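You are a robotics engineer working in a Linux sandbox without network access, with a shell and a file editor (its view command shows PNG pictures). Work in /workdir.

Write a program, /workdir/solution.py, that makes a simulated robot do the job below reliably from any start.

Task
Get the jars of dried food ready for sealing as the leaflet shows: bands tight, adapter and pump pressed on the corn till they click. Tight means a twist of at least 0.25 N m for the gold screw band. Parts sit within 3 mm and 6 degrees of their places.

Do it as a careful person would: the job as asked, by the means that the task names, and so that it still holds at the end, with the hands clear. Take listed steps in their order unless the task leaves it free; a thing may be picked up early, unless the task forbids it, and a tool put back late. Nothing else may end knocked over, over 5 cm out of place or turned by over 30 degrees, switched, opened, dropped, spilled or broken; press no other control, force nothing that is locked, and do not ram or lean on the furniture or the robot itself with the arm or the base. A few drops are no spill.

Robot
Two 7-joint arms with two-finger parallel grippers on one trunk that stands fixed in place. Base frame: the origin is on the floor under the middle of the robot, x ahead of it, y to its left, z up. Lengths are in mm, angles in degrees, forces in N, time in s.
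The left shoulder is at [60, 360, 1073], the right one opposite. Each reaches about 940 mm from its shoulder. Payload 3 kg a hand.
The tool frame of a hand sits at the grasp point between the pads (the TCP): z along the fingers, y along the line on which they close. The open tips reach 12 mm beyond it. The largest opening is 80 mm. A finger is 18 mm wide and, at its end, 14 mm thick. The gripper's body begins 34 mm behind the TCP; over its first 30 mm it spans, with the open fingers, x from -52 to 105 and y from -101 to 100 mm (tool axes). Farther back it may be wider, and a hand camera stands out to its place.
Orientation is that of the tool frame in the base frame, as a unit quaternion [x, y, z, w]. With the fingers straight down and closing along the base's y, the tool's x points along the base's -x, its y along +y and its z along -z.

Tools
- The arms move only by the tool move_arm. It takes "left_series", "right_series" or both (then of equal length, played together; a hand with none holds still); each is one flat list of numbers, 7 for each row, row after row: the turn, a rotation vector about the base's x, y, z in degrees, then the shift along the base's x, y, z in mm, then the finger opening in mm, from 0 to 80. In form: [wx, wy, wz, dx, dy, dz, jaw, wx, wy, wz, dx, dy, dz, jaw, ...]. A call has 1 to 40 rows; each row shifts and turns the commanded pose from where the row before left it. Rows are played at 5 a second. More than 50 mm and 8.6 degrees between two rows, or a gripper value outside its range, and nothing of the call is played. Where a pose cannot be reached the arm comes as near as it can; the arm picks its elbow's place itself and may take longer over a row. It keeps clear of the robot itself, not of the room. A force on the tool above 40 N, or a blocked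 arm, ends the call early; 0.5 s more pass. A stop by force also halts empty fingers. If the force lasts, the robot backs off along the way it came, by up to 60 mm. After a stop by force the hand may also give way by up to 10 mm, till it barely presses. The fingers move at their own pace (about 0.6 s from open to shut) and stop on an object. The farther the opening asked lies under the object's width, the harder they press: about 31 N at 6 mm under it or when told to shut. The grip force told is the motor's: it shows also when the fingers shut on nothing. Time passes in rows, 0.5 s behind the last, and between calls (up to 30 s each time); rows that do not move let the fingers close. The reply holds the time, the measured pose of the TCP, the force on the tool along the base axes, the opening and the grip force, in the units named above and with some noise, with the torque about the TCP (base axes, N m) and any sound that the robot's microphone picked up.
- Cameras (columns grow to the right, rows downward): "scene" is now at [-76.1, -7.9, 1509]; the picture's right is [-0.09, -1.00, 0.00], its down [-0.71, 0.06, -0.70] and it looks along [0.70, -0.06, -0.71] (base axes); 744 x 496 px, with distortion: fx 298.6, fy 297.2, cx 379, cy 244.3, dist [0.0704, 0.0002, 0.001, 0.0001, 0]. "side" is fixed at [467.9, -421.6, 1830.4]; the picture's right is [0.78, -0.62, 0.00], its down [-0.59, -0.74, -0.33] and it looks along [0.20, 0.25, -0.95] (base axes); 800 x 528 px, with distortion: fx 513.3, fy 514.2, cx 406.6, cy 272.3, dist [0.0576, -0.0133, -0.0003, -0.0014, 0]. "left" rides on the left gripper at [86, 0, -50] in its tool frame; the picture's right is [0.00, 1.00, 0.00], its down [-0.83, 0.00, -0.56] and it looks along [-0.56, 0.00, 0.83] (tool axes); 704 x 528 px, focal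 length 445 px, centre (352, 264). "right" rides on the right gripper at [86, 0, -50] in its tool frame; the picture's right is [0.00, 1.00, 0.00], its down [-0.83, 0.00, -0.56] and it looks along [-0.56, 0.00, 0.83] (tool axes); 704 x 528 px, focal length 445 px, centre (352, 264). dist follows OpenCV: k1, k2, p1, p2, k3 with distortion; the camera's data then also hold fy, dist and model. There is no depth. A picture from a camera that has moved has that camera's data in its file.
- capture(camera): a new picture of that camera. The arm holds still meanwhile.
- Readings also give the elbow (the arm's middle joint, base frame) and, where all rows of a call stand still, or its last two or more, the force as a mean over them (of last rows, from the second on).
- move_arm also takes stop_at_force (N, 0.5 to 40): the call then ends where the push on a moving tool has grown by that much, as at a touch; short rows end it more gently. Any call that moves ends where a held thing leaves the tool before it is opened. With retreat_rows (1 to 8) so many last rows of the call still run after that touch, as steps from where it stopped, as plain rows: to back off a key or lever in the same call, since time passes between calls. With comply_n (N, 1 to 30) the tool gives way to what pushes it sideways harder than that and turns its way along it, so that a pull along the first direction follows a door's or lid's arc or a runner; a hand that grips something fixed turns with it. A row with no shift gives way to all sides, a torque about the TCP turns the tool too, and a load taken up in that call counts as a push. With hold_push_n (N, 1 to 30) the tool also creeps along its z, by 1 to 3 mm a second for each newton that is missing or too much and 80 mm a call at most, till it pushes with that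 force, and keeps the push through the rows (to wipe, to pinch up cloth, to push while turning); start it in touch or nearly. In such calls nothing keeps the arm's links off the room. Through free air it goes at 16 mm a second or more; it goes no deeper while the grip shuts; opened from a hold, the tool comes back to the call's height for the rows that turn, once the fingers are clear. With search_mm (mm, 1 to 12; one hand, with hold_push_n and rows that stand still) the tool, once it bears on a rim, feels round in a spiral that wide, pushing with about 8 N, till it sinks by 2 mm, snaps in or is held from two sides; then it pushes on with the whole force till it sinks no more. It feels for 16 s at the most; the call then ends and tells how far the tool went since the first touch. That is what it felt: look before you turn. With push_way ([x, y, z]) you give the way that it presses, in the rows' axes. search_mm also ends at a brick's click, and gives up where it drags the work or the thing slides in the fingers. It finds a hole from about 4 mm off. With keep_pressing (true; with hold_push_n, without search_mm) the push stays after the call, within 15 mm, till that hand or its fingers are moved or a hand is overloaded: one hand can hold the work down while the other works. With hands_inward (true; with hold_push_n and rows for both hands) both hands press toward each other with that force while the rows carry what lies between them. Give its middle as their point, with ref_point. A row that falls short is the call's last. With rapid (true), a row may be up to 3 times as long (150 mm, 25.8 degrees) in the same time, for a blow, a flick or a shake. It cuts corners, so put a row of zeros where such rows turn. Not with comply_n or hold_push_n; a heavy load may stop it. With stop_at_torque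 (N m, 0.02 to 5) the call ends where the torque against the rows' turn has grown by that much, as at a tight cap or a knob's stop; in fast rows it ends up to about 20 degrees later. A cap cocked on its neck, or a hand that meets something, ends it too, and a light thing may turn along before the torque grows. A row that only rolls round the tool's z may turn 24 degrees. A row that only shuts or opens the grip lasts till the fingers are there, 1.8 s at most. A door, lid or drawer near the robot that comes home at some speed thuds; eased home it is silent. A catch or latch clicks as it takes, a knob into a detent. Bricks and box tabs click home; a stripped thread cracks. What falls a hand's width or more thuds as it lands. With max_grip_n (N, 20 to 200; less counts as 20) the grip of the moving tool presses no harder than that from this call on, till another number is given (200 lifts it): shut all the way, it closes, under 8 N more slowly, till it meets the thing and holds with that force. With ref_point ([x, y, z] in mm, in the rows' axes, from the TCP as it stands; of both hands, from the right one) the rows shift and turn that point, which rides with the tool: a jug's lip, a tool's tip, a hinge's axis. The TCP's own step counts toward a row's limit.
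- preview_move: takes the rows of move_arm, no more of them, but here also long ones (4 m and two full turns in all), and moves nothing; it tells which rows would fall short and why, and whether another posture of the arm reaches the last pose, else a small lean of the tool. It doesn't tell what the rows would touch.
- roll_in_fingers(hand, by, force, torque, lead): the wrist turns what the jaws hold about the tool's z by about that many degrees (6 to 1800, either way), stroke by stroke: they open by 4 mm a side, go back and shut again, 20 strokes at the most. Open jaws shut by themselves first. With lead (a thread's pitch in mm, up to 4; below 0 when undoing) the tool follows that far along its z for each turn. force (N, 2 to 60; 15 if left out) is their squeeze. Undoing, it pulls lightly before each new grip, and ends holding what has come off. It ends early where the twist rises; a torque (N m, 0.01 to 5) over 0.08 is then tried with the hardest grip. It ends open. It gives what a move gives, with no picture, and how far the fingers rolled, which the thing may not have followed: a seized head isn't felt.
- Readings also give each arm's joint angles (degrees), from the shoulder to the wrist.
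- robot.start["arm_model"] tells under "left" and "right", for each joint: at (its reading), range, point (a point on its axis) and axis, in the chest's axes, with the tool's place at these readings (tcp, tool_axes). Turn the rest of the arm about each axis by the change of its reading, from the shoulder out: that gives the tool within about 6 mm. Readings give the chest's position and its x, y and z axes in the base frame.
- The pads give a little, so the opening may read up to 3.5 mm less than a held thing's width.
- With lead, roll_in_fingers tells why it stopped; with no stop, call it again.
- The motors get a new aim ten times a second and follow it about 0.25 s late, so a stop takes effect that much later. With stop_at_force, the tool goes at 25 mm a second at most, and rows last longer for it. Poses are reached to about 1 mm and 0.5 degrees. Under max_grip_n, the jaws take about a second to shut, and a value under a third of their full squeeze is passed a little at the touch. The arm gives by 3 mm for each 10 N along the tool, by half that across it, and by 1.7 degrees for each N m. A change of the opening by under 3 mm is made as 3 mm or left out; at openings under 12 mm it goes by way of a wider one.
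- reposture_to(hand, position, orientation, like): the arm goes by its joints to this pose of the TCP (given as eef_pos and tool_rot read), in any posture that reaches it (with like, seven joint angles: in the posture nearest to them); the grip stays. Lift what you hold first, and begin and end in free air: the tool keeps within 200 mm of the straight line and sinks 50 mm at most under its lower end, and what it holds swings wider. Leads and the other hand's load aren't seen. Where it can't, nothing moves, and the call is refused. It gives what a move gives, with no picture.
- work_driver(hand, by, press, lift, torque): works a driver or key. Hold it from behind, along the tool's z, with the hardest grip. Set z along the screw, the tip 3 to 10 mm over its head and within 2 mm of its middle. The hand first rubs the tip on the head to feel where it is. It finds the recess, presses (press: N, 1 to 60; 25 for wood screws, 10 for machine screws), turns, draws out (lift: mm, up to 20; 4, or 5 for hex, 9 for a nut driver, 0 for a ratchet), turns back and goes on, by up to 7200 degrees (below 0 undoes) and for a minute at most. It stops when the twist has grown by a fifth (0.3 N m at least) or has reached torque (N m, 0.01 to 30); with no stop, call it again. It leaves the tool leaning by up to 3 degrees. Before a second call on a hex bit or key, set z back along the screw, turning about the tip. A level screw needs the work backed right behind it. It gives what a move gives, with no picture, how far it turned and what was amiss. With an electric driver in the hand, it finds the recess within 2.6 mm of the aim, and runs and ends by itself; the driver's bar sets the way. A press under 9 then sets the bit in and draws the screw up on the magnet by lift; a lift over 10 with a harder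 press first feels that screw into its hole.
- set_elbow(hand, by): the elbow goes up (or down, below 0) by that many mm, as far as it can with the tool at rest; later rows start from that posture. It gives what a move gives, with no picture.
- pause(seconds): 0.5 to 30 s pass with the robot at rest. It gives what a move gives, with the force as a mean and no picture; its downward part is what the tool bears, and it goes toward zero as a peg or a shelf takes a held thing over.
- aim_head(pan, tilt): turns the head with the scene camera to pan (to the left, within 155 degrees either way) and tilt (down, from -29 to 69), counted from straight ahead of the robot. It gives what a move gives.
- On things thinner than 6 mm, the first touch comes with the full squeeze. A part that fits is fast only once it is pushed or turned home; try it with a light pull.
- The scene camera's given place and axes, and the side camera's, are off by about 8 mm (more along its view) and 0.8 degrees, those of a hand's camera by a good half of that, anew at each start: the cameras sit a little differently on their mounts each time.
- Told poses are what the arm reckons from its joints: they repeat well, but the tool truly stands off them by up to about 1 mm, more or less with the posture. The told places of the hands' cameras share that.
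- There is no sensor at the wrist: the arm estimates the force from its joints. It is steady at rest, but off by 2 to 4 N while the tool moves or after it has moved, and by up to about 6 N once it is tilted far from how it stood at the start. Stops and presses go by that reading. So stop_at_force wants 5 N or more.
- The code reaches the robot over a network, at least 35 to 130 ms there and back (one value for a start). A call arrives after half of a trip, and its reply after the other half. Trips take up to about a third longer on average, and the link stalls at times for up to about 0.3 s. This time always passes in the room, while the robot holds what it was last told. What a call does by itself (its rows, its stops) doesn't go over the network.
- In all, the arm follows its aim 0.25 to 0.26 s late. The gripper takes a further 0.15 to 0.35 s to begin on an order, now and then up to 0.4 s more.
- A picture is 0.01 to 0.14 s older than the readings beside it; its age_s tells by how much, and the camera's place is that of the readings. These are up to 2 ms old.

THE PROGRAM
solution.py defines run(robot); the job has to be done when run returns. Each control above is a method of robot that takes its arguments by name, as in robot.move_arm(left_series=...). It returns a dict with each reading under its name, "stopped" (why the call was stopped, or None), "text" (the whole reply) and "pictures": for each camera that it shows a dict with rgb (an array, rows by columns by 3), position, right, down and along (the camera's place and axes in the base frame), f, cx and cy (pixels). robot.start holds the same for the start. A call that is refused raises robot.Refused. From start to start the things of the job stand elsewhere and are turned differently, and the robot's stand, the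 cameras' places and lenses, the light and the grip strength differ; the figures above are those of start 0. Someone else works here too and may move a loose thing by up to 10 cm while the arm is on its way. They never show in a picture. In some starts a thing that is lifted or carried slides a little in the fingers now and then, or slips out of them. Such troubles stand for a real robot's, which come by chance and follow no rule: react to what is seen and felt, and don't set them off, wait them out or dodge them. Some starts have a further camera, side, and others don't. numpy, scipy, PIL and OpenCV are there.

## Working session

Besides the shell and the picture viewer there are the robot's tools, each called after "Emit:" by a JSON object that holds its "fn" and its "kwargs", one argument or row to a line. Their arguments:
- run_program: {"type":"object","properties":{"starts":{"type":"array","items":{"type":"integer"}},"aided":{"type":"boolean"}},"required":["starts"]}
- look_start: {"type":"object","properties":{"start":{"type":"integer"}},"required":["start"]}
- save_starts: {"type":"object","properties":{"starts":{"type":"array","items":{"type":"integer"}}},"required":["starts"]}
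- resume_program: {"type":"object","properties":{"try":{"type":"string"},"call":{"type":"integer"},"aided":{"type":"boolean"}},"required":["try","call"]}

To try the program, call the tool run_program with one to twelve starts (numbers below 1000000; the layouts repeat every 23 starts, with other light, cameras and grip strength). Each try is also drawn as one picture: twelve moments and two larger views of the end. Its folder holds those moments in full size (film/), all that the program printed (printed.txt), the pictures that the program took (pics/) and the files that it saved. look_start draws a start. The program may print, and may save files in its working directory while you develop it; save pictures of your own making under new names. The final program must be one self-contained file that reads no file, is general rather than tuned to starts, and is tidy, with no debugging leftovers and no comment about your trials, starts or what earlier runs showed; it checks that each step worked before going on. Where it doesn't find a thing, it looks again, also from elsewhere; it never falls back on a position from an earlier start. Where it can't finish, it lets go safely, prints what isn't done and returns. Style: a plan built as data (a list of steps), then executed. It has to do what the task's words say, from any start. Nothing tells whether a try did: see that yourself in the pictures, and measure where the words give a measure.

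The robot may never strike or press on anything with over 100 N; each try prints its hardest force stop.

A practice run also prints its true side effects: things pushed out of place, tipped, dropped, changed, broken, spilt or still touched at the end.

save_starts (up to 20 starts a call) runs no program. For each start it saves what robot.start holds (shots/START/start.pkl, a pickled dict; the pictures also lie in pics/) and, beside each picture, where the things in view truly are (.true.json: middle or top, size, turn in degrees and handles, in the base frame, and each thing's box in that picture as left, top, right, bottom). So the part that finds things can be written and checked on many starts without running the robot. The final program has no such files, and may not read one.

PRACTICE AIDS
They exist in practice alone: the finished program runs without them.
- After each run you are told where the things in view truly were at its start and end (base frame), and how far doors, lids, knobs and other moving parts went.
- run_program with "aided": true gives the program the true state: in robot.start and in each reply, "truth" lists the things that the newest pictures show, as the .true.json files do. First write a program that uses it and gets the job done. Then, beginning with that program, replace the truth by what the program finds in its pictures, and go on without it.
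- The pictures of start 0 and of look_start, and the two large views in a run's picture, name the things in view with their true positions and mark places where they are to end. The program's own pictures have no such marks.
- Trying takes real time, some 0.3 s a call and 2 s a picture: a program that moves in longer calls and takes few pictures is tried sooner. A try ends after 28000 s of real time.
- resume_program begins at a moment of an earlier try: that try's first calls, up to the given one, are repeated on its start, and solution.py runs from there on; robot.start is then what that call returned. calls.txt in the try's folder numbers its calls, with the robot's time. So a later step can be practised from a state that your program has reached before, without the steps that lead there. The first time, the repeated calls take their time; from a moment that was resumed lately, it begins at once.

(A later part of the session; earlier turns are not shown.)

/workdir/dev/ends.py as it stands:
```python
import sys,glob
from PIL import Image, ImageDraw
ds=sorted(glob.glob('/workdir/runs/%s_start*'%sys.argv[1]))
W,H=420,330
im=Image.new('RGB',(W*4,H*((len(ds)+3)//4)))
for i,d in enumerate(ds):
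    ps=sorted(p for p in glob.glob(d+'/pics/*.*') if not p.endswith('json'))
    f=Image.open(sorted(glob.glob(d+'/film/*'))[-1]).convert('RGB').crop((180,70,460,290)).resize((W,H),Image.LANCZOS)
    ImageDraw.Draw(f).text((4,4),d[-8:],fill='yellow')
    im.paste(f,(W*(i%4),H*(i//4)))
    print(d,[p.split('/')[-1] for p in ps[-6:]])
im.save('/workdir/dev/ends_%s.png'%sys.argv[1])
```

Emit:
{"fn": "run_program", "kwargs": {
  "starts": [159,160,161,162,163,164,165,166,167,168,169,170]
}}

```text
start 159: the program ran to its end; ended at 1225 s after 552 calls; force stops 0; side effects: none; picture: runs/097_start159/film.png
truly, at the start (base frame, mm): jar holder middle [663.0, -117.0, 758.0], turned -85.0 degrees; jar of dried corn middle [591.0, 85.0, 793.0], turned -90.0 degrees; oxygen absorber middle [512.0, 161.0, 748.0], turned -11.0 degrees; gold jar lid middle [586.0, -329.0, 758.0], turned -88.0 degrees; jar of dried peas middle [591.0, 185.0, 793.0], turned -90.0 degrees; oxygen absorber middle [555.0, 317.0, 752.0], turned 20.0 degrees; gold jar lid middle [590.0, -429.0, 758.0], turned -88.0 degrees; jar of dried carrots middle [695.0, 85.0, 793.0], turned -90.0 degrees; oxygen absorber middle [717.0, 318.0, 752.0], turned 78.0 degrees; gold jar lid middle [690.0, -325.0, 758.0], turned -88.0 degrees; jar of dried beets middle [695.0, 185.0, 793.0], turned -90.0 degrees; oxygen absorber middle [787.0, 227.0, 752.0], turned 35.0 degrees; gold jar lid middle [694.0, -425.0, 758.0], turned -88.0 degrees; gold screw band middle [593.0, -529.0, 753.0], turned -88.0 degrees; gold screw band middle [718.0, -521.0, 753.0], turned -53.0 degrees; gold screw band middle [817.0, -525.0, 753.0], turned 93.0 degrees
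truly, at the end (base frame, mm): jar holder middle [663.0, -117.0, 758.0], turned -85.0 degrees; jar of dried corn middle [613.0, -179.0, 808.0], turned 170.0 degrees; oxygen absorber middle [614.0, -178.0, 835.0], turned -141.0 degrees; gold jar lid middle [728.0, -170.0, 857.0], turned 172.0 degrees; jar of dried peas middle [603.0, -65.0, 808.0], turned -135.0 degrees; oxygen absorber middle [727.0, -170.0, 835.0], turned -179.0 degrees; gold jar lid middle [613.0, -179.0, 857.0], turned -78.0 degrees; jar of dried carrots middle [718.0, -54.0, 808.0], turned 168.0 degrees; oxygen absorber middle [718.0, -54.0, 835.0], turned 106.0 degrees; gold jar lid middle [718.0, -54.0, 857.0], turned 178.0 degrees; jar of dried beets middle [728.0, -170.0, 808.0], turned 91.0 degrees; oxygen absorber middle [602.0, -65.0, 835.0], turned 25.0 degrees; gold jar lid middle [603.0, -64.0, 857.0], turned -124.0 degrees; gold screw band middle [718.0, -54.0, 852.0], turned 81.0 degrees; gold screw band middle [603.0, -65.0, 852.0], turned -62.0 degrees; gold screw band middle [728.0, -170.0, 852.0], turned -111.0 degrees
stand the peas in the holder: the peas is not to be seen where it was
The jars are ready for sealing.

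start 160: the program ran to its end; ended at 2100 s after 892 calls; force stops 0; side effects: none; picture: runs/097_start160/film.png
truly, at the start (base frame, mm): jar holder middle [821.0, -160.0, 758.0], turned -176.0 degrees; jar of dried corn middle [641.0, 35.0, 793.0], turned -90.0 degrees; oxygen absorber middle [645.0, 223.0, 752.0], turned 82.0 degrees; gold jar lid middle [621.0, -374.0, 758.0], turned -86.0 degrees; jar of dried peas middle [641.0, 135.0, 793.0], turned -90.0 degrees; oxygen absorber middle [700.0, 240.0, 752.0], turned -90.0 degrees; gold jar lid middle [628.0, -473.0, 758.0], turned -86.0 degrees; jar of dried carrots middle [745.0, 35.0, 793.0], turned -90.0 degrees; oxygen absorber middle [759.0, 253.0, 752.0], turned -10.0 degrees; gold jar lid middle [724.0, -366.0, 758.0], turned -86.0 degrees; jar of dried beets middle [745.0, 135.0, 793.0], turned -90.0 degrees; oxygen absorber middle [873.0, 252.0, 752.0], turned 110.0 degrees; gold jar lid middle [732.0, -465.0, 758.0], turned -86.0 degrees; gold screw band middle [636.0, -573.0, 753.0], turned -86.0 degrees; gold screw band middle [740.0, -565.0, 753.0], turned -86.0 degrees; gold screw band middle [860.0, -511.0, 753.0], turned -137.0 degrees
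truly, at the end (base frame, mm): jar holder middle [648.0, -148.0, 758.0], turned -177.0 degrees; jar of dried corn middle [587.0, -96.0, 808.0], turned -119.0 degrees; oxygen absorber middle [703.0, -91.0, 835.0], turned 52.0 degrees; gold jar lid middle [709.0, -205.0, 857.0], turned -166.0 degrees; jar of dried peas middle [703.0, -91.0, 808.0], turned 170.0 degrees; oxygen absorber middle [586.0, -97.0, 835.0], turned -99.0 degrees; gold jar lid middle [586.0, -96.0, 857.0], turned -76.0 degrees; jar of dried carrots middle [708.0, -206.0, 808.0], turned -115.0 degrees; oxygen absorber middle [708.0, -205.0, 835.0], turned -142.0 degrees; gold jar lid middle [721.0, -299.0, 749.0], turned -106.0 degrees; jar of dried beets middle [594.0, -212.0, 808.0], turned 110.0 degrees; oxygen absorber middle [594.0, -212.0, 835.0], turned -170.0 degrees; gold jar lid middle [704.0, -91.0, 857.0], turned -85.0 degrees; gold screw band middle [636.0, -573.0, 753.0], turned -86.0 degrees; gold screw band middle [740.0, -565.0, 753.0], turned -86.0 degrees; gold screw band middle [860.0, -511.0, 753.0], turned -137.0 degrees
stand the corn in the holder: the fingers met something on their way in
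lay a lid on the carrots: the lid slipped out of the fingers
lay a lid on the beets: the lid is out of reach
lay a lid on the beets: the lid is out of reach
lay a lid on the beets: the lid is out of reach
lay a lid on the beets: the adapter slipped out of the fingers
lay a lid on the beets: the lid is out of reach
lay a lid on the beets: the adapter slipped out of the fingers
lay a lid on the beets: the lid is out of reach
lay a lid on the beets: the lid is out of reach
Not done: lay a lid on the beets; screw a band on the peas; screw a band on the carrots; screw a band on the beets; press the adapter on the corn; press the pump into the adapter

start 161: the program ran to its end; ended at 885 s after 450 calls; force stops 0; side effects: none; picture: runs/097_start161/film.png
truly, at the start (base frame, mm): jar holder middle [724.0, -129.0, 758.0], turned -1.0 degrees; jar of dried corn middle [591.0, 85.0, 793.0], turned -90.0 degrees; oxygen absorber middle [580.0, 290.0, 752.0], turned -90.0 degrees; gold jar lid middle [591.0, -325.0, 758.0], turned -90.0 degrees; jar of dried peas middle [571.0, 185.0, 793.0], turned -165.0 degrees; oxygen absorber middle [668.0, 317.0, 752.0], turned -152.0 degrees; gold jar lid middle [591.0, -425.0, 758.0], turned -90.0 degrees; jar of dried carrots middle [695.0, 85.0, 793.0], turned -90.0 degrees; oxygen absorber middle [770.0, 214.0, 752.0], turned 8.0 degrees; gold jar lid middle [695.0, -325.0, 758.0], turned -90.0 degrees; jar of dried beets middle [695.0, 185.0, 793.0], turned -90.0 degrees; oxygen absorber middle [884.0, 196.0, 748.0], turned -153.0 degrees; gold jar lid middle [695.0, -425.0, 758.0], turned -90.0 degrees; gold screw band middle [591.0, -525.0, 753.0], turned -90.0 degrees; gold screw band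 middle [695.0, -525.0, 753.0], turned -90.0 degrees; gold screw band middle [801.0, -437.0, 753.0], turned -81.0 degrees
truly, at the end (base frame, mm): jar holder middle [679.0, -110.0, 758.0], turned -2.0 degrees; jar of dried corn middle [734.0, -167.0, 808.0], turned -83.0 degrees; gold jar lid middle [739.0, -52.0, 857.0], turned -127.0 degrees; jar of dried peas middle [620.0, -162.0, 808.0], turned 70.0 degrees; oxygen absorber middle [623.0, -46.0, 835.0], turned -139.0 degrees; gold jar lid middle [735.0, -168.0, 857.0], turned -80.0 degrees; jar of dried carrots middle [624.0, -47.0, 808.0], turned -126.0 degrees; oxygen absorber middle [620.0, -162.0, 835.0], turned -88.0 degrees; gold jar lid middle [624.0, -46.0, 857.0], turned 171.0 degrees; jar of dried beets middle [739.0, -52.0, 808.0], turned 163.0 degrees; oxygen absorber middle [738.0, -52.0, 835.0], turned 89.0 degrees; gold jar lid middle [620.0, -162.0, 857.0], turned -149.0 degrees; gold screw band middle [739.0, -52.0, 852.0], turned -41.0 degrees; gold screw band middle [620.0, -162.0, 852.0], turned -99.0 degrees; gold screw band middle [624.0, -47.0, 852.0], turned -13.0 degrees; teal jar adapter middle [734.0, -168.0, 866.0], turned -70.0 degrees
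The jars are ready for sealing.

start 162: the program ran to its end; ended at 801 s after 411 calls; force stops 0; side effects: none; picture: runs/097_start162/film.png
truly, at the start (base frame, mm): jar holder middle [738.0, -176.0, 758.0], turned -87.0 degrees; jar of dried corn middle [591.0, 35.0, 793.0], turned -90.0 degrees; oxygen absorber middle [510.0, 96.0, 748.0], turned -87.0 degrees; gold jar lid middle [572.0, -377.0, 758.0], turned -89.0 degrees; jar of dried peas middle [591.0, 135.0, 793.0], turned -90.0 degrees; oxygen absorber middle [633.0, 250.0, 752.0], turned -117.0 degrees; gold jar lid middle [573.0, -477.0, 758.0], turned -89.0 degrees; jar of dried carrots middle [695.0, 35.0, 793.0], turned -90.0 degrees; oxygen absorber middle [749.0, 207.0, 752.0], turned -87.0 degrees; gold jar lid middle [676.0, -376.0, 758.0], turned -89.0 degrees; jar of dried beets middle [695.0, 135.0, 793.0], turned -90.0 degrees; oxygen absorber middle [830.0, 243.0, 752.0], turned -144.0 degrees; gold jar lid middle [677.0, -476.0, 758.0], turned -89.0 degrees; gold screw band middle [574.0, -577.0, 753.0], turned -89.0 degrees; gold screw band middle [678.0, -576.0, 753.0], turned -89.0 degrees; gold screw band middle [780.0, -527.0, 753.0], turned -7.0 degrees
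truly, at the end (base frame, mm): jar holder middle [632.0, -159.0, 758.0], turned -87.0 degrees; jar of dried corn middle [580.0, -220.0, 808.0], turned 179.0 degrees; oxygen absorber middle [691.0, -98.0, 835.0], turned -152.0 degrees; gold jar lid middle [696.0, -213.0, 857.0], turned -118.0 degrees; jar of dried peas middle [575.0, -105.0, 808.0], turned -152.0 degrees; oxygen absorber middle [581.0, -221.0, 835.0], turned -164.0 degrees; gold jar lid middle [581.0, -220.0, 857.0], turned -70.0 degrees; jar of dried carrots middle [690.0, -98.0, 808.0], turned 164.0 degrees; oxygen absorber middle [576.0, -105.0, 835.0], turned 158.0 degrees; gold jar lid middle [690.0, -97.0, 857.0], turned 173.0 degrees; jar of dried beets middle [696.0, -213.0, 808.0], turned 81.0 degrees; oxygen absorber middle [696.0, -212.0, 835.0], turned 107.0 degrees; gold jar lid middle [575.0, -105.0, 857.0], turned -103.0 degrees; gold screw band middle [696.0, -213.0, 852.0], turned -32.0 degrees; gold screw band middle [690.0, -98.0, 852.0], turned -40.0 degrees; gold screw band middle [575.0, -105.0, 852.0], turned 76.0 degrees
The jars are ready for sealing.

start 163: the program ran to its end; ended at 1390 s after 494 calls; force stops 0; side effects: none; picture: runs/097_start163/film.png
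truly, at the start (base frame, mm): jar holder middle [730.0, -65.0, 758.0], turned -90.0 degrees; jar of dried corn middle [591.0, 135.0, 793.0], turned -90.0 degrees; oxygen absorber middle [578.0, 361.0, 752.0], turned 66.0 degrees; gold jar lid middle [566.0, -280.0, 758.0], turned -86.0 degrees; jar of dried peas middle [591.0, 235.0, 793.0], turned -90.0 degrees; oxygen absorber middle [664.0, 313.0, 752.0], turned 104.0 degrees; gold jar lid middle [573.0, -380.0, 758.0], turned -86.0 degrees; jar of dried carrots middle [706.0, 123.0, 793.0], turned 17.0 degrees; oxygen absorber middle [769.0, 353.0, 752.0], turned 14.0 degrees; gold jar lid middle [670.0, -273.0, 758.0], turned -86.0 degrees; jar of dried beets middle [695.0, 235.0, 793.0], turned -90.0 degrees; oxygen absorber middle [837.0, 313.0, 752.0], turned 28.0 degrees; gold jar lid middle [677.0, -372.0, 758.0], turned -86.0 degrees; gold screw band middle [580.0, -479.0, 753.0], turned -86.0 degrees; gold screw band middle [684.0, -472.0, 753.0], turned -86.0 degrees; gold screw band middle [800.0, -463.0, 753.0], turned 1.0 degrees
truly, at the end (base frame, mm): jar holder middle [702.0, -65.0, 758.0], turned -91.0 degrees; jar of dried corn middle [591.0, 135.0, 793.0], turned -90.0 degrees; oxygen absorber middle [578.0, 361.0, 752.0], turned 66.0 degrees; gold jar lid middle [566.0, -280.0, 758.0], turned -86.0 degrees; jar of dried peas middle [694.0, -72.0, 803.0], turned 127.0 degrees; oxygen absorber middle [664.0, 313.0, 752.0], turned 104.0 degrees; gold jar lid middle [573.0, -380.0, 758.0], turned -86.0 degrees; jar of dried carrots middle [706.0, 123.0, 793.0], turned 17.0 degrees; oxygen absorber middle [769.0, 353.0, 752.0], turned 14.0 degrees; gold jar lid middle [670.0, -273.0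, 758.0], turned -86.0 degrees; jar of dried beets middle [695.0, 235.0, 793.0], turned -90.0 degrees; oxygen absorber middle [837.0, 313.0, 752.0], turned 28.0 degrees; gold jar lid middle [677.0, -372.0, 758.0], turned -86.0 degrees; gold screw band middle [580.0, -479.0, 753.0], turned -86.0 degrees; gold screw band middle [684.0, -472.0, 753.0], turned -86.0 degrees; gold screw band middle [800.0, -463.0, 753.0], turned 1.0 degrees
stand the peas in the holder: the peas slipped out of the fingers
Not to be seen: peas
stand the peas in the holder: no peas is to be seen
Not to be seen: peas
stand the peas in the holder: no peas is to be seen
Not to be seen: peas
stand the peas in the holder: no peas is to be seen
Not to be seen: peas
stand the peas in the holder: no peas is to be seen
Not to be seen: peas
stand the peas in the holder: no peas is to be seen
Not to be seen: peas
stand the peas in the holder: no peas is to be seen
Not to be seen: peas
stand the peas in the holder: no peas is to be seen
Not done: stand the peas in the holder; stand the corn in the holder; stand the carrots in the holder; stand the beets in the holder; lay an absorber on the peas; lay an absorber on the corn; lay an absorber on the carrots; lay an absorber on the beets; lay a lid on the peas; lay a lid on the corn; lay a lid on the carrots; lay a lid on the beets; screw a band on the peas; screw a band on the carrots; screw a band on the beets; press the adapter on the corn; press the pump into the adapter

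start 164: the program ran to its end; ended at 929 s after 458 calls; force stops 0; side effects: none; picture: runs/097_start164/film.png
truly, at the start (base frame, mm): jar holder middle [709.0, -174.0, 758.0], turned -84.0 degrees; jar of dried corn middle [591.0, 35.0, 793.0], turned -90.0 degrees; oxygen absorber middle [510.0, 120.0, 748.0], turned -62.0 degrees; gold jar lid middle [592.0, -371.0, 758.0], turned -92.0 degrees; jar of dried peas middle [591.0, 135.0, 793.0], turned -90.0 degrees; oxygen absorber middle [579.0, 224.0, 752.0], turned -93.0 degrees; gold jar lid middle [589.0, -471.0, 758.0], turned -92.0 degrees; jar of dried carrots middle [695.0, 35.0, 793.0], turned -90.0 degrees; oxygen absorber middle [720.0, 240.0, 752.0], turned -90.0 degrees; gold jar lid middle [696.0, -374.0, 758.0], turned -92.0 degrees; jar of dried beets middle [695.0, 135.0, 793.0], turned -90.0 degrees; oxygen absorber middle [820.0, 221.0, 752.0], turned 60.0 degrees; gold jar lid middle [693.0, -474.0, 758.0], turned -92.0 degrees; gold screw band middle [587.0, -571.0, 753.0], turned -92.0 degrees; gold screw band middle [690.0, -574.0, 753.0], turned -92.0 degrees; gold screw band middle [804.0, -533.0, 753.0], turned -167.0 degrees
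truly, at the end (base frame, mm): jar holder middle [631.0, -162.0, 758.0], turned -85.0 degrees; jar of dried corn middle [581.0, -225.0, 808.0], turned 80.0 degrees; oxygen absorber middle [697.0, -215.0, 835.0], turned 55.0 degrees; gold jar lid middle [697.0, -214.0, 857.0], turned -119.0 degrees; jar of dried peas middle [571.0, -109.0, 808.0], turned -150.0 degrees; oxygen absorber middle [580.0, -224.0, 835.0], turned 157.0 degrees; gold jar lid middle [581.0, -225.0, 857.0], turned -68.0 degrees; jar of dried carrots middle [686.0, -98.0, 808.0], turned 172.0 degrees; oxygen absorber middle [571.0, -109.0, 835.0], turned -152.0 degrees; gold jar lid middle [686.0, -98.0, 857.0], turned 170.0 degrees; jar of dried beets middle [697.0, -214.0, 808.0], turned 82.0 degrees; oxygen absorber middle [685.0, -98.0, 835.0], turned 12.0 degrees; gold jar lid middle [571.0, -108.0, 857.0], turned -106.0 degrees; gold screw band middle [697.0, -214.0, 852.0], turned -34.0 degrees; gold screw band middle [686.0, -98.0, 852.0], turned -47.0 degrees; gold screw band middle [571.0, -109.0, 852.0], turned -52.0 degrees
screw a band on the carrots: the band does not go down to its seat
The jars are ready for sealing.

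start 165: the program ran to its end; ended at 1102 s after 523 calls; force stops 0; side effects: none; picture: runs/097_start165/film.png
truly, at the start (base frame, mm): jar holder middle [698.0, -13.0, 758.0], turned 176.0 degrees; jar of dried corn middle [570.0, 188.0, 793.0], turned -94.0 degrees; oxygen absorber middle [580.0, 390.0, 752.0], turned -90.0 degrees; gold jar lid middle [588.0, -217.0, 758.0], turned -93.0 degrees; jar of dried peas middle [591.0, 285.0, 793.0], turned -90.0 degrees; oxygen absorber middle [650.0, 390.0, 752.0], turned -90.0 degrees; gold jar lid middle [582.0, -317.0, 758.0], turned -93.0 degrees; jar of dried carrots middle [695.0, 185.0, 793.0], turned -90.0 degrees; oxygen absorber middle [778.0, 304.0, 752.0], turned -131.0 degrees; gold jar lid middle [692.0, -223.0, 758.0], turned -93.0 degrees; jar of dried beets middle [695.0, 285.0, 793.0], turned -90.0 degrees; oxygen absorber middle [837.0, 382.0, 752.0], turned 126.0 degrees; gold jar lid middle [686.0, -323.0, 758.0], turned -93.0 degrees; gold screw band middle [576.0, -417.0, 753.0], turned -93.0 degrees; gold screw band middle [680.0, -423.0, 753.0], turned -93.0 degrees; gold screw band middle [790.0, -422.0, 753.0], turned 42.0 degrees
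truly, at the end (base frame, mm): jar holder middle [679.0, -15.0, 758.0], turned 176.0 degrees; jar of dried corn middle [625.0, 43.0, 808.0], turned -83.0 degrees; oxygen absorber middle [733.0, -79.0, 835.0], turned 127.0 degrees; gold jar lid middle [617.0, -70.0, 857.0], turned -134.0 degrees; jar of dried peas middle [741.0, 36.0, 808.0], turned -44.0 degrees; oxygen absorber middle [624.0, 44.0, 835.0], turned -78.0 degrees; gold jar lid middle [624.0, 43.0, 857.0], turned -83.0 degrees; jar of dried carrots middle [732.0, -79.0, 808.0], turned 167.0 degrees; oxygen absorber middle [741.0, 37.0, 835.0], turned -145.0 degrees; gold jar lid middle [733.0, -79.0, 857.0], turned 173.0 degrees; jar of dried beets middle [617.0, -70.0, 808.0], turned -116.0 degrees; oxygen absorber middle [617.0, -70.0, 835.0], turned 49.0 degrees; gold jar lid middle [741.0, 36.0, 857.0], turned -27.0 degrees; gold screw band middle [617.0, -70.0, 852.0], turned -45.0 degrees; gold screw band middle [741.0, 36.0, 852.0], turned 47.0 degrees; gold screw band middle [732.0, -79.0, 852.0], turned 104.0 degrees
The jars are ready for sealing.

start 166: the program ran to its end; ended at 878 s after 422 calls; force stops 0; side effects: none; picture: runs/097_start166/film.png
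truly, at the start (base frame, mm): jar holder middle [742.0, 28.0, 758.0], turned -97.0 degrees; jar of dried corn middle [641.0, 235.0, 793.0], turned -90.0 degrees; oxygen absorber middle [557.0, 457.0, 748.0], turned 50.0 degrees; gold jar lid middle [612.0, -177.0, 758.0], turned -89.0 degrees; jar of dried peas middle [641.0, 335.0, 793.0], turned -90.0 degrees; oxygen absorber middle [658.0, 426.0, 752.0], turned 124.0 degrees; gold jar lid middle [613.0, -277.0, 758.0], turned -89.0 degrees; jar of dried carrots middle [745.0, 235.0, 793.0], turned -90.0 degrees; oxygen absorber middle [760.0, 425.0, 752.0], turned 8.0 degrees; gold jar lid middle [716.0, -176.0, 758.0], turned -89.0 degrees; jar of dried beets middle [745.0, 335.0, 793.0], turned -90.0 degrees; oxygen absorber middle [848.0, 407.0, 752.0], turned 83.0 degrees; gold jar lid middle [717.0, -276.0, 758.0], turned -89.0 degrees; gold screw band middle [596.0, -377.0, 753.0], turned -119.0 degrees; gold screw band middle [718.0, -376.0, 753.0], turned -89.0 degrees; gold screw band middle [822.0, -374.0, 753.0], turned -89.0 degrees
truly, at the end (base frame, mm): jar holder middle [649.0, 24.0, 758.0], turned -96.0 degrees; jar of dried corn middle [588.0, -28.0, 808.0], turned -130.0 degrees; oxygen absorber middle [716.0, 76.0, 835.0], turned -75.0 degrees; gold jar lid middle [703.0, -40.0, 857.0], turned -122.0 degrees; jar of dried peas middle [601.0, 88.0, 808.0], turned -166.0 degrees; oxygen absorber middle [589.0, -28.0, 835.0], turned 134.0 degrees; gold jar lid middle [589.0, -27.0, 857.0], turned -81.0 degrees; jar of dried carrots middle [716.0, 75.0, 808.0], turned -155.0 degrees; oxygen absorber middle [601.0, 87.0, 835.0], turned -39.0 degrees; gold jar lid middle [716.0, 75.0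, 857.0], turned -104.0 degrees; jar of dried beets middle [703.0, -39.0, 808.0], turned 148.0 degrees; oxygen absorber middle [704.0, -40.0, 835.0], turned 72.0 degrees; gold jar lid middle [601.0, 88.0, 857.0], turned -158.0 degrees; gold screw band middle [703.0, -39.0, 852.0], turned -46.0 degrees; gold screw band middle [601.0, 88.0, 852.0], turned -81.0 degrees; gold screw band middle [716.0, 75.0, 852.0], turned 11.0 degrees
press the pump into the adapter: the pump is not to be seen where it was
The jars are ready for sealing.

start 167: the program ran to its end; ended at 1078 s after 486 calls; force stops 0; side effects: none; picture: runs/097_start167/film.png
truly, at the start (base frame, mm): jar holder middle [711.0, -21.0, 758.0], turned -93.0 degrees; jar of dried corn middle [540.0, 198.0, 793.0], turned -92.0 degrees; oxygen absorber middle [508.0, 413.0, 752.0], turned 157.0 degrees; gold jar lid middle [541.0, -225.0, 758.0], turned -90.0 degrees; jar of dried peas middle [544.0, 298.0, 793.0], turned -92.0 degrees; oxygen absorber middle [604.0, 389.0, 752.0], turned -105.0 degrees; gold jar lid middle [541.0, -325.0, 758.0], turned -90.0 degrees; jar of dried carrots middle [644.0, 194.0, 793.0], turned -92.0 degrees; oxygen absorber middle [677.0, 398.0, 752.0], turned -92.0 degrees; gold jar lid middle [645.0, -225.0, 758.0], turned -90.0 degrees; jar of dried beets middle [648.0, 294.0, 793.0], turned -92.0 degrees; oxygen absorber middle [747.0, 395.0, 752.0], turned -92.0 degrees; gold jar lid middle [645.0, -325.0, 758.0], turned -90.0 degrees; gold screw band middle [541.0, -425.0, 753.0], turned -90.0 degrees; gold screw band middle [645.0, -425.0, 753.0], turned -90.0 degrees; gold screw band middle [749.0, -425.0, 753.0], turned -90.0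 degrees
truly, at the end (base frame, mm): jar holder middle [684.0, -31.0, 758.0], turned -93.0 degrees; jar of dried corn middle [627.0, -86.0, 808.0], turned -162.0 degrees; oxygen absorber middle [742.0, -90.0, 835.0], turned -76.0 degrees; gold jar lid middle [742.0, -91.0, 857.0], turned -154.0 degrees; jar of dried peas middle [632.0, 28.0, 808.0], turned -135.0 degrees; oxygen absorber middle [632.0, 28.0, 835.0], turned -133.0 degrees; gold jar lid middle [748.0, 24.0, 857.0], turned -67.0 degrees; jar of dried carrots middle [747.0, 25.0, 808.0], turned 103.0 degrees; oxygen absorber middle [627.0, -86.0, 835.0], turned -83.0 degrees; gold jar lid middle [626.0, -87.0, 857.0], turned -120.0 degrees; jar of dried beets middle [742.0, -91.0, 808.0], turned 52.0 degrees; oxygen absorber middle [748.0, 25.0, 835.0], turned 11.0 degrees; gold jar lid middle [632.0, 28.0, 857.0], turned -124.0 degrees; gold screw band middle [747.0, 25.0, 852.0], turned 8.0 degrees; gold screw band middle [632.0, 28.0, 852.0], turned -39.0 degrees; gold screw band middle [742.0, -91.0, 852.0], turned -69.0 degrees
stand the peas in the holder: the peas is not to be seen where it was
stand the carrots in the holder: the carrots slipped out of the fingers
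lay an absorber on the carrots: the absorber slipped out of the fingers
The jars are ready for sealing.

start 168: the program ran to its end; ended at 793 s after 409 calls; force stops 0; side effects: none; picture: runs/097_start168/film.png
truly, at the start (base frame, mm): jar holder middle [729.0, -15.0, 758.0], turned -84.0 degrees; jar of dried corn middle [656.0, 213.0, 793.0], turned 98.0 degrees; oxygen absorber middle [603.0, 429.0, 752.0], turned -6.0 degrees; gold jar lid middle [651.0, -216.0, 758.0], turned -90.0 degrees; jar of dried peas middle [647.0, 317.0, 793.0], turned 43.0 degrees; oxygen absorber middle [673.0, 406.0, 752.0], turned -102.0 degrees; gold jar lid middle [650.0, -316.0, 758.0], turned -90.0 degrees; jar of dried carrots middle [753.0, 201.0, 793.0], turned -88.0 degrees; oxygen absorber middle [770.0, 407.0, 752.0], turned -88.0 degrees; gold jar lid middle [755.0, -217.0, 758.0], turned -90.0 degrees; jar of dried beets middle [749.0, 301.0, 793.0], turned -88.0 degrees; oxygen absorber middle [882.0, 325.0, 752.0], turned -136.0 degrees; gold jar lid middle [754.0, -317.0, 758.0], turned -90.0 degrees; gold screw band middle [650.0, -416.0, 753.0], turned -90.0 degrees; gold screw band middle [754.0, -417.0, 753.0], turned -90.0 degrees; gold screw band middle [858.0, -418.0, 753.0], turned -90.0 degrees
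truly, at the end (base frame, mm): jar holder middle [680.0, -21.0, 758.0], turned -84.0 degrees; jar of dried corn middle [632.0, -83.0, 808.0], turned 18.0 degrees; oxygen absorber middle [733.0, 44.0, 835.0], turned -30.0 degrees; gold jar lid middle [746.0, -70.0, 857.0], turned -110.0 degrees; jar of dried peas middle [620.0, 32.0, 808.0], turned -9.0 degrees; oxygen absorber middle [633.0, -82.0, 835.0], turned -163.0 degrees; gold jar lid middle [633.0, -83.0, 857.0], turned -68.0 degrees; jar of dried carrots middle [733.0, 44.0, 808.0], turned -41.0 degrees; oxygen absorber middle [620.0, 32.0, 835.0], turned -75.0 degrees; gold jar lid middle [733.0, 44.0, 857.0], turned -63.0 degrees; jar of dried beets middle [746.0, -70.0, 808.0], turned 93.0 degrees; oxygen absorber middle [746.0, -71.0, 835.0], turned -66.0 degrees; gold jar lid middle [619.0, 32.0, 857.0], turned -112.0 degrees; gold screw band middle [733.0, 44.0, 852.0], turned 62.0 degrees; gold screw band middle [620.0, 32.0, 852.0], turned -37.0 degrees; gold screw band middle [746.0, -70.0, 852.0], turned -24.0 degrees
The jars are ready for sealing.

start 169: the program ran to its end; ended at 963 s after 468 calls; force stops 0; side effects: none; picture: runs/097_start169/film.png
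truly, at the start (base frame, mm): jar holder middle [693.0, -30.0, 758.0], turned -92.0 degrees; jar of dried corn middle [541.0, 185.0, 793.0], turned -90.0 degrees; oxygen absorber middle [526.0, 411.0, 752.0], turned -61.0 degrees; gold jar lid middle [521.0, -227.0, 758.0], turned -89.0 degrees; jar of dried peas middle [541.0, 285.0, 793.0], turned -90.0 degrees; oxygen absorber middle [617.0, 404.0, 752.0], turned -12.0 degrees; gold jar lid middle [522.0, -327.0, 758.0], turned -89.0 degrees; jar of dried carrots middle [645.0, 185.0, 793.0], turned -90.0 degrees; oxygen absorber middle [676.0, 370.0, 752.0], turned 167.0 degrees; gold jar lid middle [625.0, -226.0, 758.0], turned -89.0 degrees; jar of dried beets middle [645.0, 285.0, 793.0], turned -90.0 degrees; oxygen absorber middle [771.0, 380.0, 752.0], turned -63.0 degrees; gold jar lid middle [626.0, -326.0, 758.0], turned -89.0 degrees; gold screw band middle [523.0, -427.0, 753.0], turned -89.0 degrees; gold screw band middle [627.0, -426.0, 753.0], turned -89.0 degrees; gold screw band middle [715.0, -387.0, 753.0], turned -83.0 degrees
truly, at the end (base frame, mm): jar holder middle [693.0, -29.0, 758.0], turned -92.0 degrees; jar of dried corn middle [636.0, -84.0, 808.0], turned -160.0 degrees; oxygen absorber middle [751.0, -88.0, 835.0], turned -24.0 degrees; gold jar lid middle [752.0, -88.0, 857.0], turned -112.0 degrees; jar of dried peas middle [641.0, 31.0, 808.0], turned -134.0 degrees; oxygen absorber middle [635.0, -83.0, 835.0], turned 29.0 degrees; gold jar lid middle [636.0, -84.0, 857.0], turned -70.0 degrees; jar of dried carrots middle [756.0, 27.0, 808.0], turned 159.0 degrees; oxygen absorber middle [641.0, 30.0, 835.0], turned 142.0 degrees; gold jar lid middle [756.0, 26.0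, 857.0], turned -91.0 degrees; jar of dried beets middle [752.0, -88.0, 808.0], turned 83.0 degrees; oxygen absorber middle [755.0, 25.0, 835.0], turned -134.0 degrees; gold jar lid middle [641.0, 31.0, 857.0], turned -104.0 degrees; gold screw band middle [752.0, -88.0, 852.0], turned -36.0 degrees; gold screw band middle [756.0, 27.0, 852.0], turned 57.0 degrees; gold screw band middle [641.0, 31.0, 852.0], turned -12.0 degrees
The jars are ready for sealing.

start 170: the program ran to its end; ended at 838 s after 410 calls; force stops 0; side effects: none; picture: runs/097_start170/film.png
truly, at the start (base frame, mm): jar holder middle [729.0, 35.0, 758.0], turned -100.0 degrees; jar of dried corn middle [604.0, 238.0, 793.0], turned -89.0 degrees; oxygen absorber middle [596.0, 462.0, 752.0], turned 77.0 degrees; gold jar lid middle [574.0, -177.0, 758.0], turned -88.0 degrees; jar of dried peas middle [614.0, 339.0, 793.0], turned -98.0 degrees; oxygen absorber middle [665.0, 428.0, 752.0], turned 136.0 degrees; gold jar lid middle [577.0, -277.0, 758.0], turned -88.0 degrees; jar of dried carrots middle [708.0, 240.0, 793.0], turned -89.0 degrees; oxygen absorber middle [737.0, 475.0, 752.0], turned 97.0 degrees; gold jar lid middle [678.0, -173.0, 758.0], turned -88.0 degrees; jar of dried beets middle [705.0, 340.0, 793.0], turned -89.0 degrees; oxygen absorber middle [829.0, 431.0, 752.0], turned 153.0 degrees; gold jar lid middle [681.0, -273.0, 758.0], turned -88.0 degrees; gold screw band middle [581.0, -377.0, 753.0], turned -88.0 degrees; gold screw band middle [685.0, -373.0, 753.0], turned -88.0 degrees; gold screw band middle [783.0, -310.0, 753.0], turned -46.0 degrees
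truly, at the end (base frame, mm): jar holder middle [640.0, 34.0, 758.0], turned -100.0 degrees; jar of dried corn middle [576.0, -13.0, 808.0], turned -128.0 degrees; oxygen absorber middle [576.0, -14.0, 835.0], turned 107.0 degrees; gold jar lid middle [690.0, -32.0, 857.0], turned 157.0 degrees; jar of dried peas middle [596.0, 101.0, 808.0], turned -157.0 degrees; oxygen absorber middle [596.0, 101.0, 835.0], turned 81.0 degrees; gold jar lid middle [576.0, -13.0, 857.0], turned 62.0 degrees; jar of dried carrots middle [709.0, 81.0, 808.0], turned -106.0 degrees; oxygen absorber middle [709.0, 82.0, 835.0], turned 88.0 degrees; gold jar lid middle [709.0, 81.0, 857.0], turned -25.0 degrees; jar of dried beets middle [690.0, -32.0, 808.0], turned -125.0 degrees; oxygen absorber middle [690.0, -31.0, 835.0], turned 96.0 degrees; gold jar lid middle [596.0, 101.0, 857.0], turned -38.0 degrees; gold screw band middle [690.0, -32.0, 852.0], turned -121.0 degrees; gold screw band middle [709.0, 81.0, 852.0], turned 39.0 degrees; gold screw band middle [596.0, 101.0, 852.0], turned 100.0 degrees
lay an absorber on the carrots: the absorber is not to be seen where it was
The jars are ready for sealing.
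```

```bash
cd /workdir && python dev/ends.py 097; ls runs/097_start160 runs/097_start160/film; ls runs/097_start163/pics | head -80
```

```text
/workdir/runs/097_start159 ['577_left.png', '586_left.png', '596_left.png', '599_left.png', '601_left.png', '603_left.png']
/workdir/runs/097_start160 ['901_right.png', '910_right.png', '919_right.png', '929_right.png', '938_right.png', '947_right.png']
/workdir/runs/097_start161 ['455_right.png', '460_right.png', '477_right.png', '480_left.png', '485_left.png', '495_left.png']
/workdir/runs/097_start162 ['407_right.png', '413_right.png', '429_right.png', '436_left.png', '441_left.png', '455_left.png']
/workdir/runs/097_start163 ['533_right.png', '535_right.png', '537_right.png', '539_right.png', '542_right.png', '544_right.png']
/workdir/runs/097_start164 ['458_right.png', '472_right.png', '478_left.png', '488_left.png', '493_left.png', '505_left.png']
/workdir/runs/097_start165 ['544_left.png', '556_left.png', '567_left.png', '569_left.png', '571_left.png', '573_left.png']
/workdir/runs/097_start166 ['435_right.png', '437_right.png', '440_left.png', '450_left.png', '455_left.png', '468_left.png']
/workdir/runs/097_start167 ['489_right.png', '494_right.png', '511_right.png', '514_left.png', '519_left.png', '532_left.png']
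/workdir/runs/097_start168 ['411_right.png', '416_right.png', '433_right.png', '436_left.png', '441_left.png', '454_left.png']
/workdir/runs/097_start169 ['491_left.png', '500_left.png', '510_left.png', '512_left.png', '514_left.png', '516_left.png']
/workdir/runs/097_start170 ['413_right.png', '418_right.png', '435_right.png', '438_left.png', '443_left.png', '452_left.png']
runs/097_start160:
calls.txt
film
film.png
pics
printed.txt
solution.py

runs/097_start160/film:
00_0s.png
01_60s.png
02_130s.png
03_212s.png
04_345s.png
05_480s.png
06_745s.png
07_969s.png
08_1198s.png
09_1483s.png
10_1734s.png
11_2100s.png
000_left.json
000_left.png
000_right.json
000_right.png
000_scene.json
000_scene.png
000_side.json
000_side.png
004_right.json
004_right.png
007_right.json
007_right.png
009_right.json
009_right.png
012_right.json
012_right.png
014_right.json
014_right.png
017_right.json
017_right.png
019_right.json
019_right.png
024_left.json
024_left.png
026_left.json
026_left.png
029_left.json
029_left.png
031_left.json
031_left.png
034_left.json
034_left.png
036_left.json
036_left.png
039_left.json
039_left.png
041_left.json
041_left.png
044_left.json
044_left.png
046_left.json
046_left.png
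050_right.json
050_right.png
053_right.json
053_right.png
055_right.json
055_right.png
058_right.json
058_right.png
061_right.json
061_right.png
071_right.json
071_right.png
075_left.json
075_left.png
085_right.json
085_right.png
089_left.json
089_left.png
091_left.json
091_left.png
093_left.json
093_left.png
096_left.json
096_left.png
100_right.json
100_right.png
102_right.json
102_right.png
105_right.json
105_right.png
107_right.json
107_right.png
111_left.json
111_left.png
113_left.json
113_left.png
116_left.json
116_left.png
```

View /workdir/dev/ends_097.png

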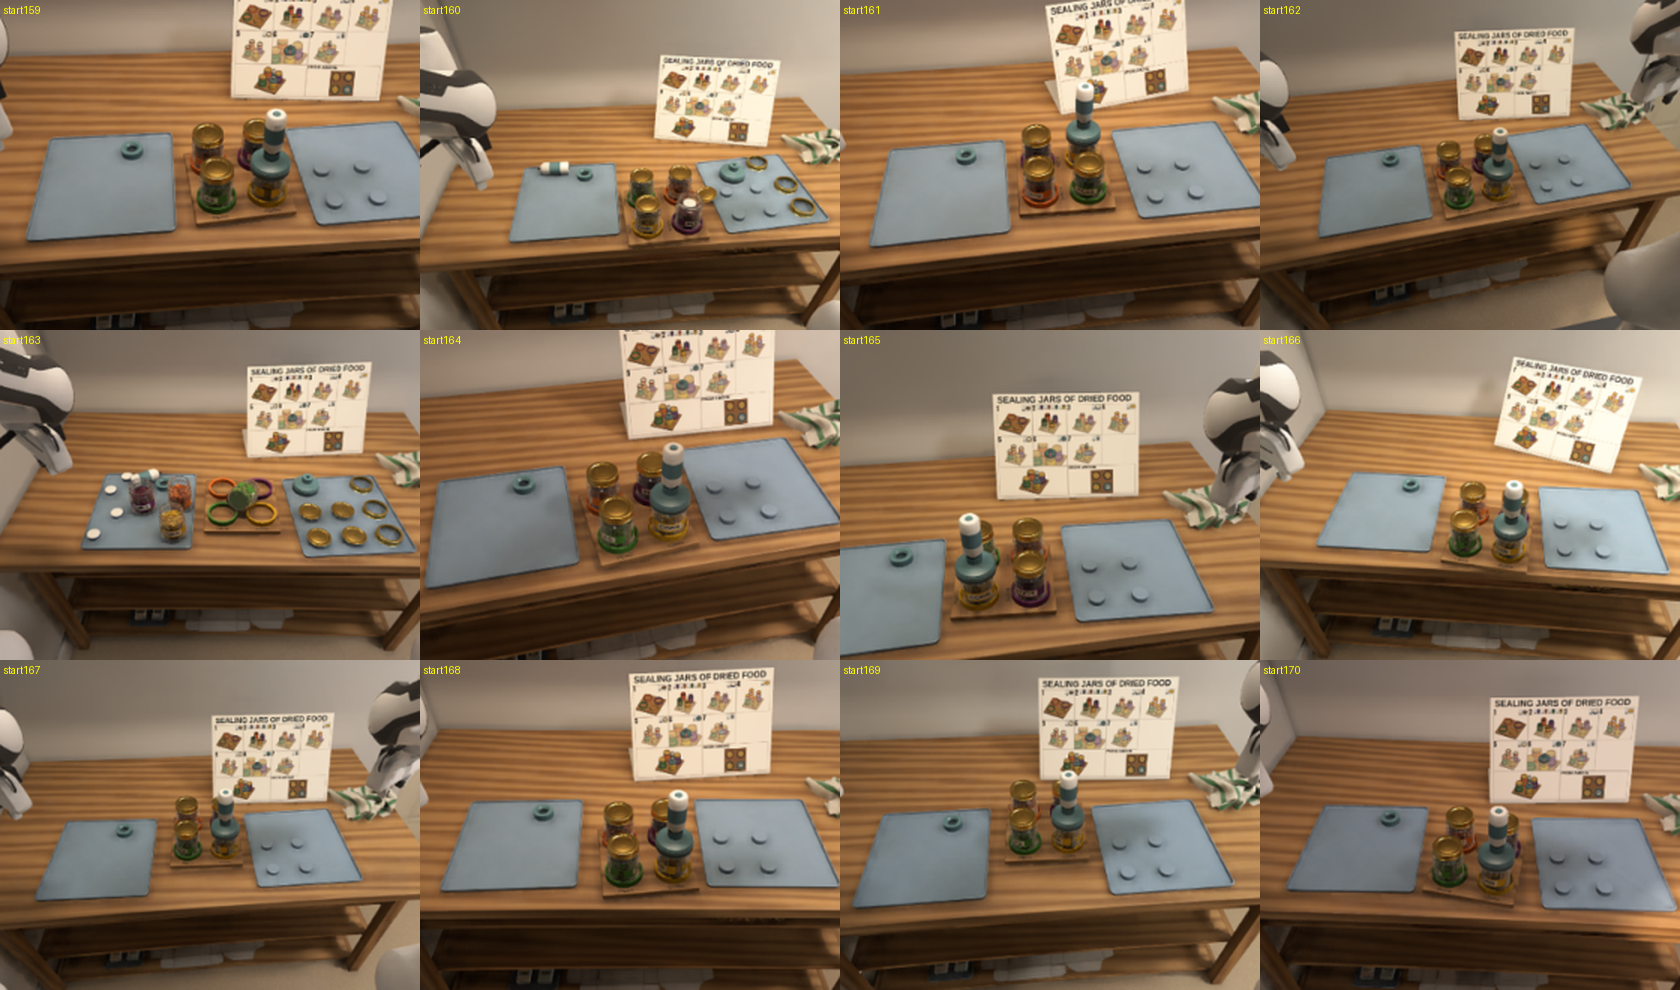

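View /workdir/runs/097_start160/film.png

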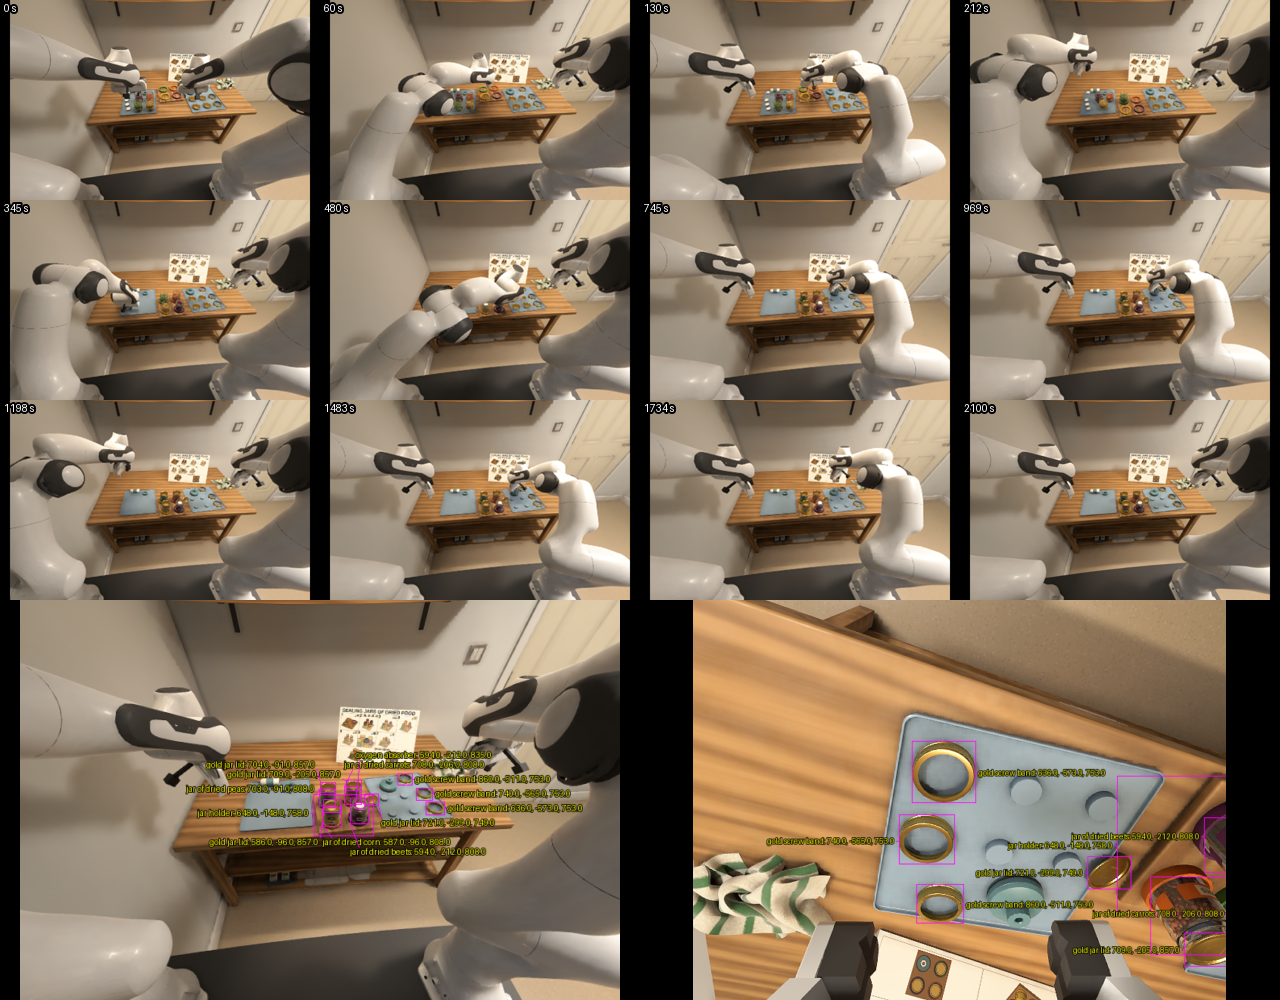

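View /workdir/runs/097_start163/film.png

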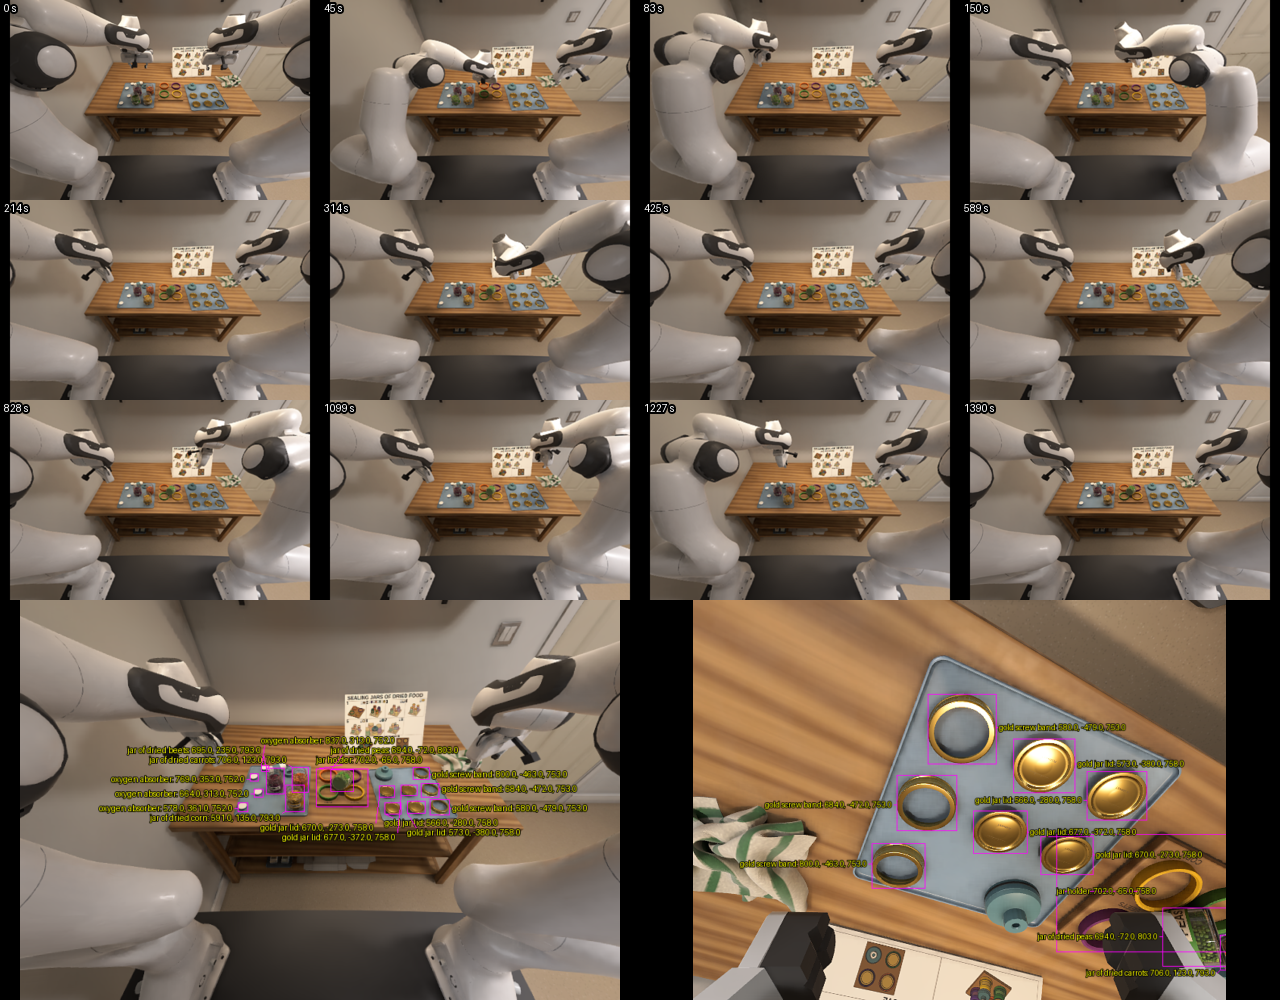

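```bash
cd /workdir && cat dev/cl.py; head -c 600 runs/097_start163/calls.txt; echo; python dev/cl.py 097_start163 55 80
```

```text
import sys,glob,json
def show(run,lo,hi):
    calls=[l.split() for l in open(f'/workdir/runs/{run}/calls.txt') if l[0].isdigit()]
    ps=sorted(glob.glob(f'/workdir/runs/{run}/pics/*t.json')); caps=[c for c in calls if c[3]=='capture']; ps=ps[len(ps)-len(caps):]
    P={c[0]:p for c,p in zip(caps,ps)}; t=0; out=''
    for c in calls:
        if lo<=int(c[0])<=hi:
            if c[3]=='capture':
                j=json.load(open(P[c[0]])); p=[j['position'][i]+150*j['along'][i] for i in range(3)]
                out+=f'\n#{c[0]} {P[c[0]].split("/")[-1][:5]} sees {p[0]:.0f},{p[1]:.0f} z{j["position"][2]:.0f}:'
            else: out+=f' {float(c[1])-t:.1f}'
        t=float(c[1])
    print(run,out)
show(sys.argv[1],int(sys.argv[2]),int(sys.argv[3]))
1 2.5 s move_arm
2 7.4 s move_arm
3 7.5 s capture
4 14.6 s move_arm
5 14.7 s capture
6 19.0 s move_arm
7 19.1 s capture
8 23.4 s move_arm
9 23.5 s capture
10 25.4 s move_arm
11 25.5 s capture
12 29.8 s move_arm
13 29.9 s capture
14 34.2 s move_arm
15 34.3 s capture
16 39.9 s move_arm
17 45.2 s move_arm
18 45.3 s capture
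19 49.5 s move_arm
20 49.7 s capture
21 53.9 s move_arm
22 54.1 s capture
23 55.9 s move_arm
24 56.0 s capture
25 60.1 s move_arm
26 60.2 s capture
27 64.5 s move_arm
28 64.6 s capture
29 74.7 s move_arm
30 74.8 s capture
31 78.9 s move_arm
32 79.0 s capture
33 82.9 s move_arm

097_start163 
#55 071_r sees 754,-99 z1134: 6.3 2.5
#58 075_l sees 588,235 z956: 3.7 2.0 1.0 3.3 1.4 3.8 4.6
#66 085_r sees 726,-100 z1134: 5.3 4.7
#69 089_l sees 719,122 z1103: 4.1
#71 091_l sees 630,244 z1103: 4.1
#73 093_l sees 760,324 z1103: 2.1
#75 096_l sees 621,263 z1114: 14.4 4.6
#78 100_r sees 738,-252 z1106: 4.1
#80 102_r sees 628,-355 z1106:
```

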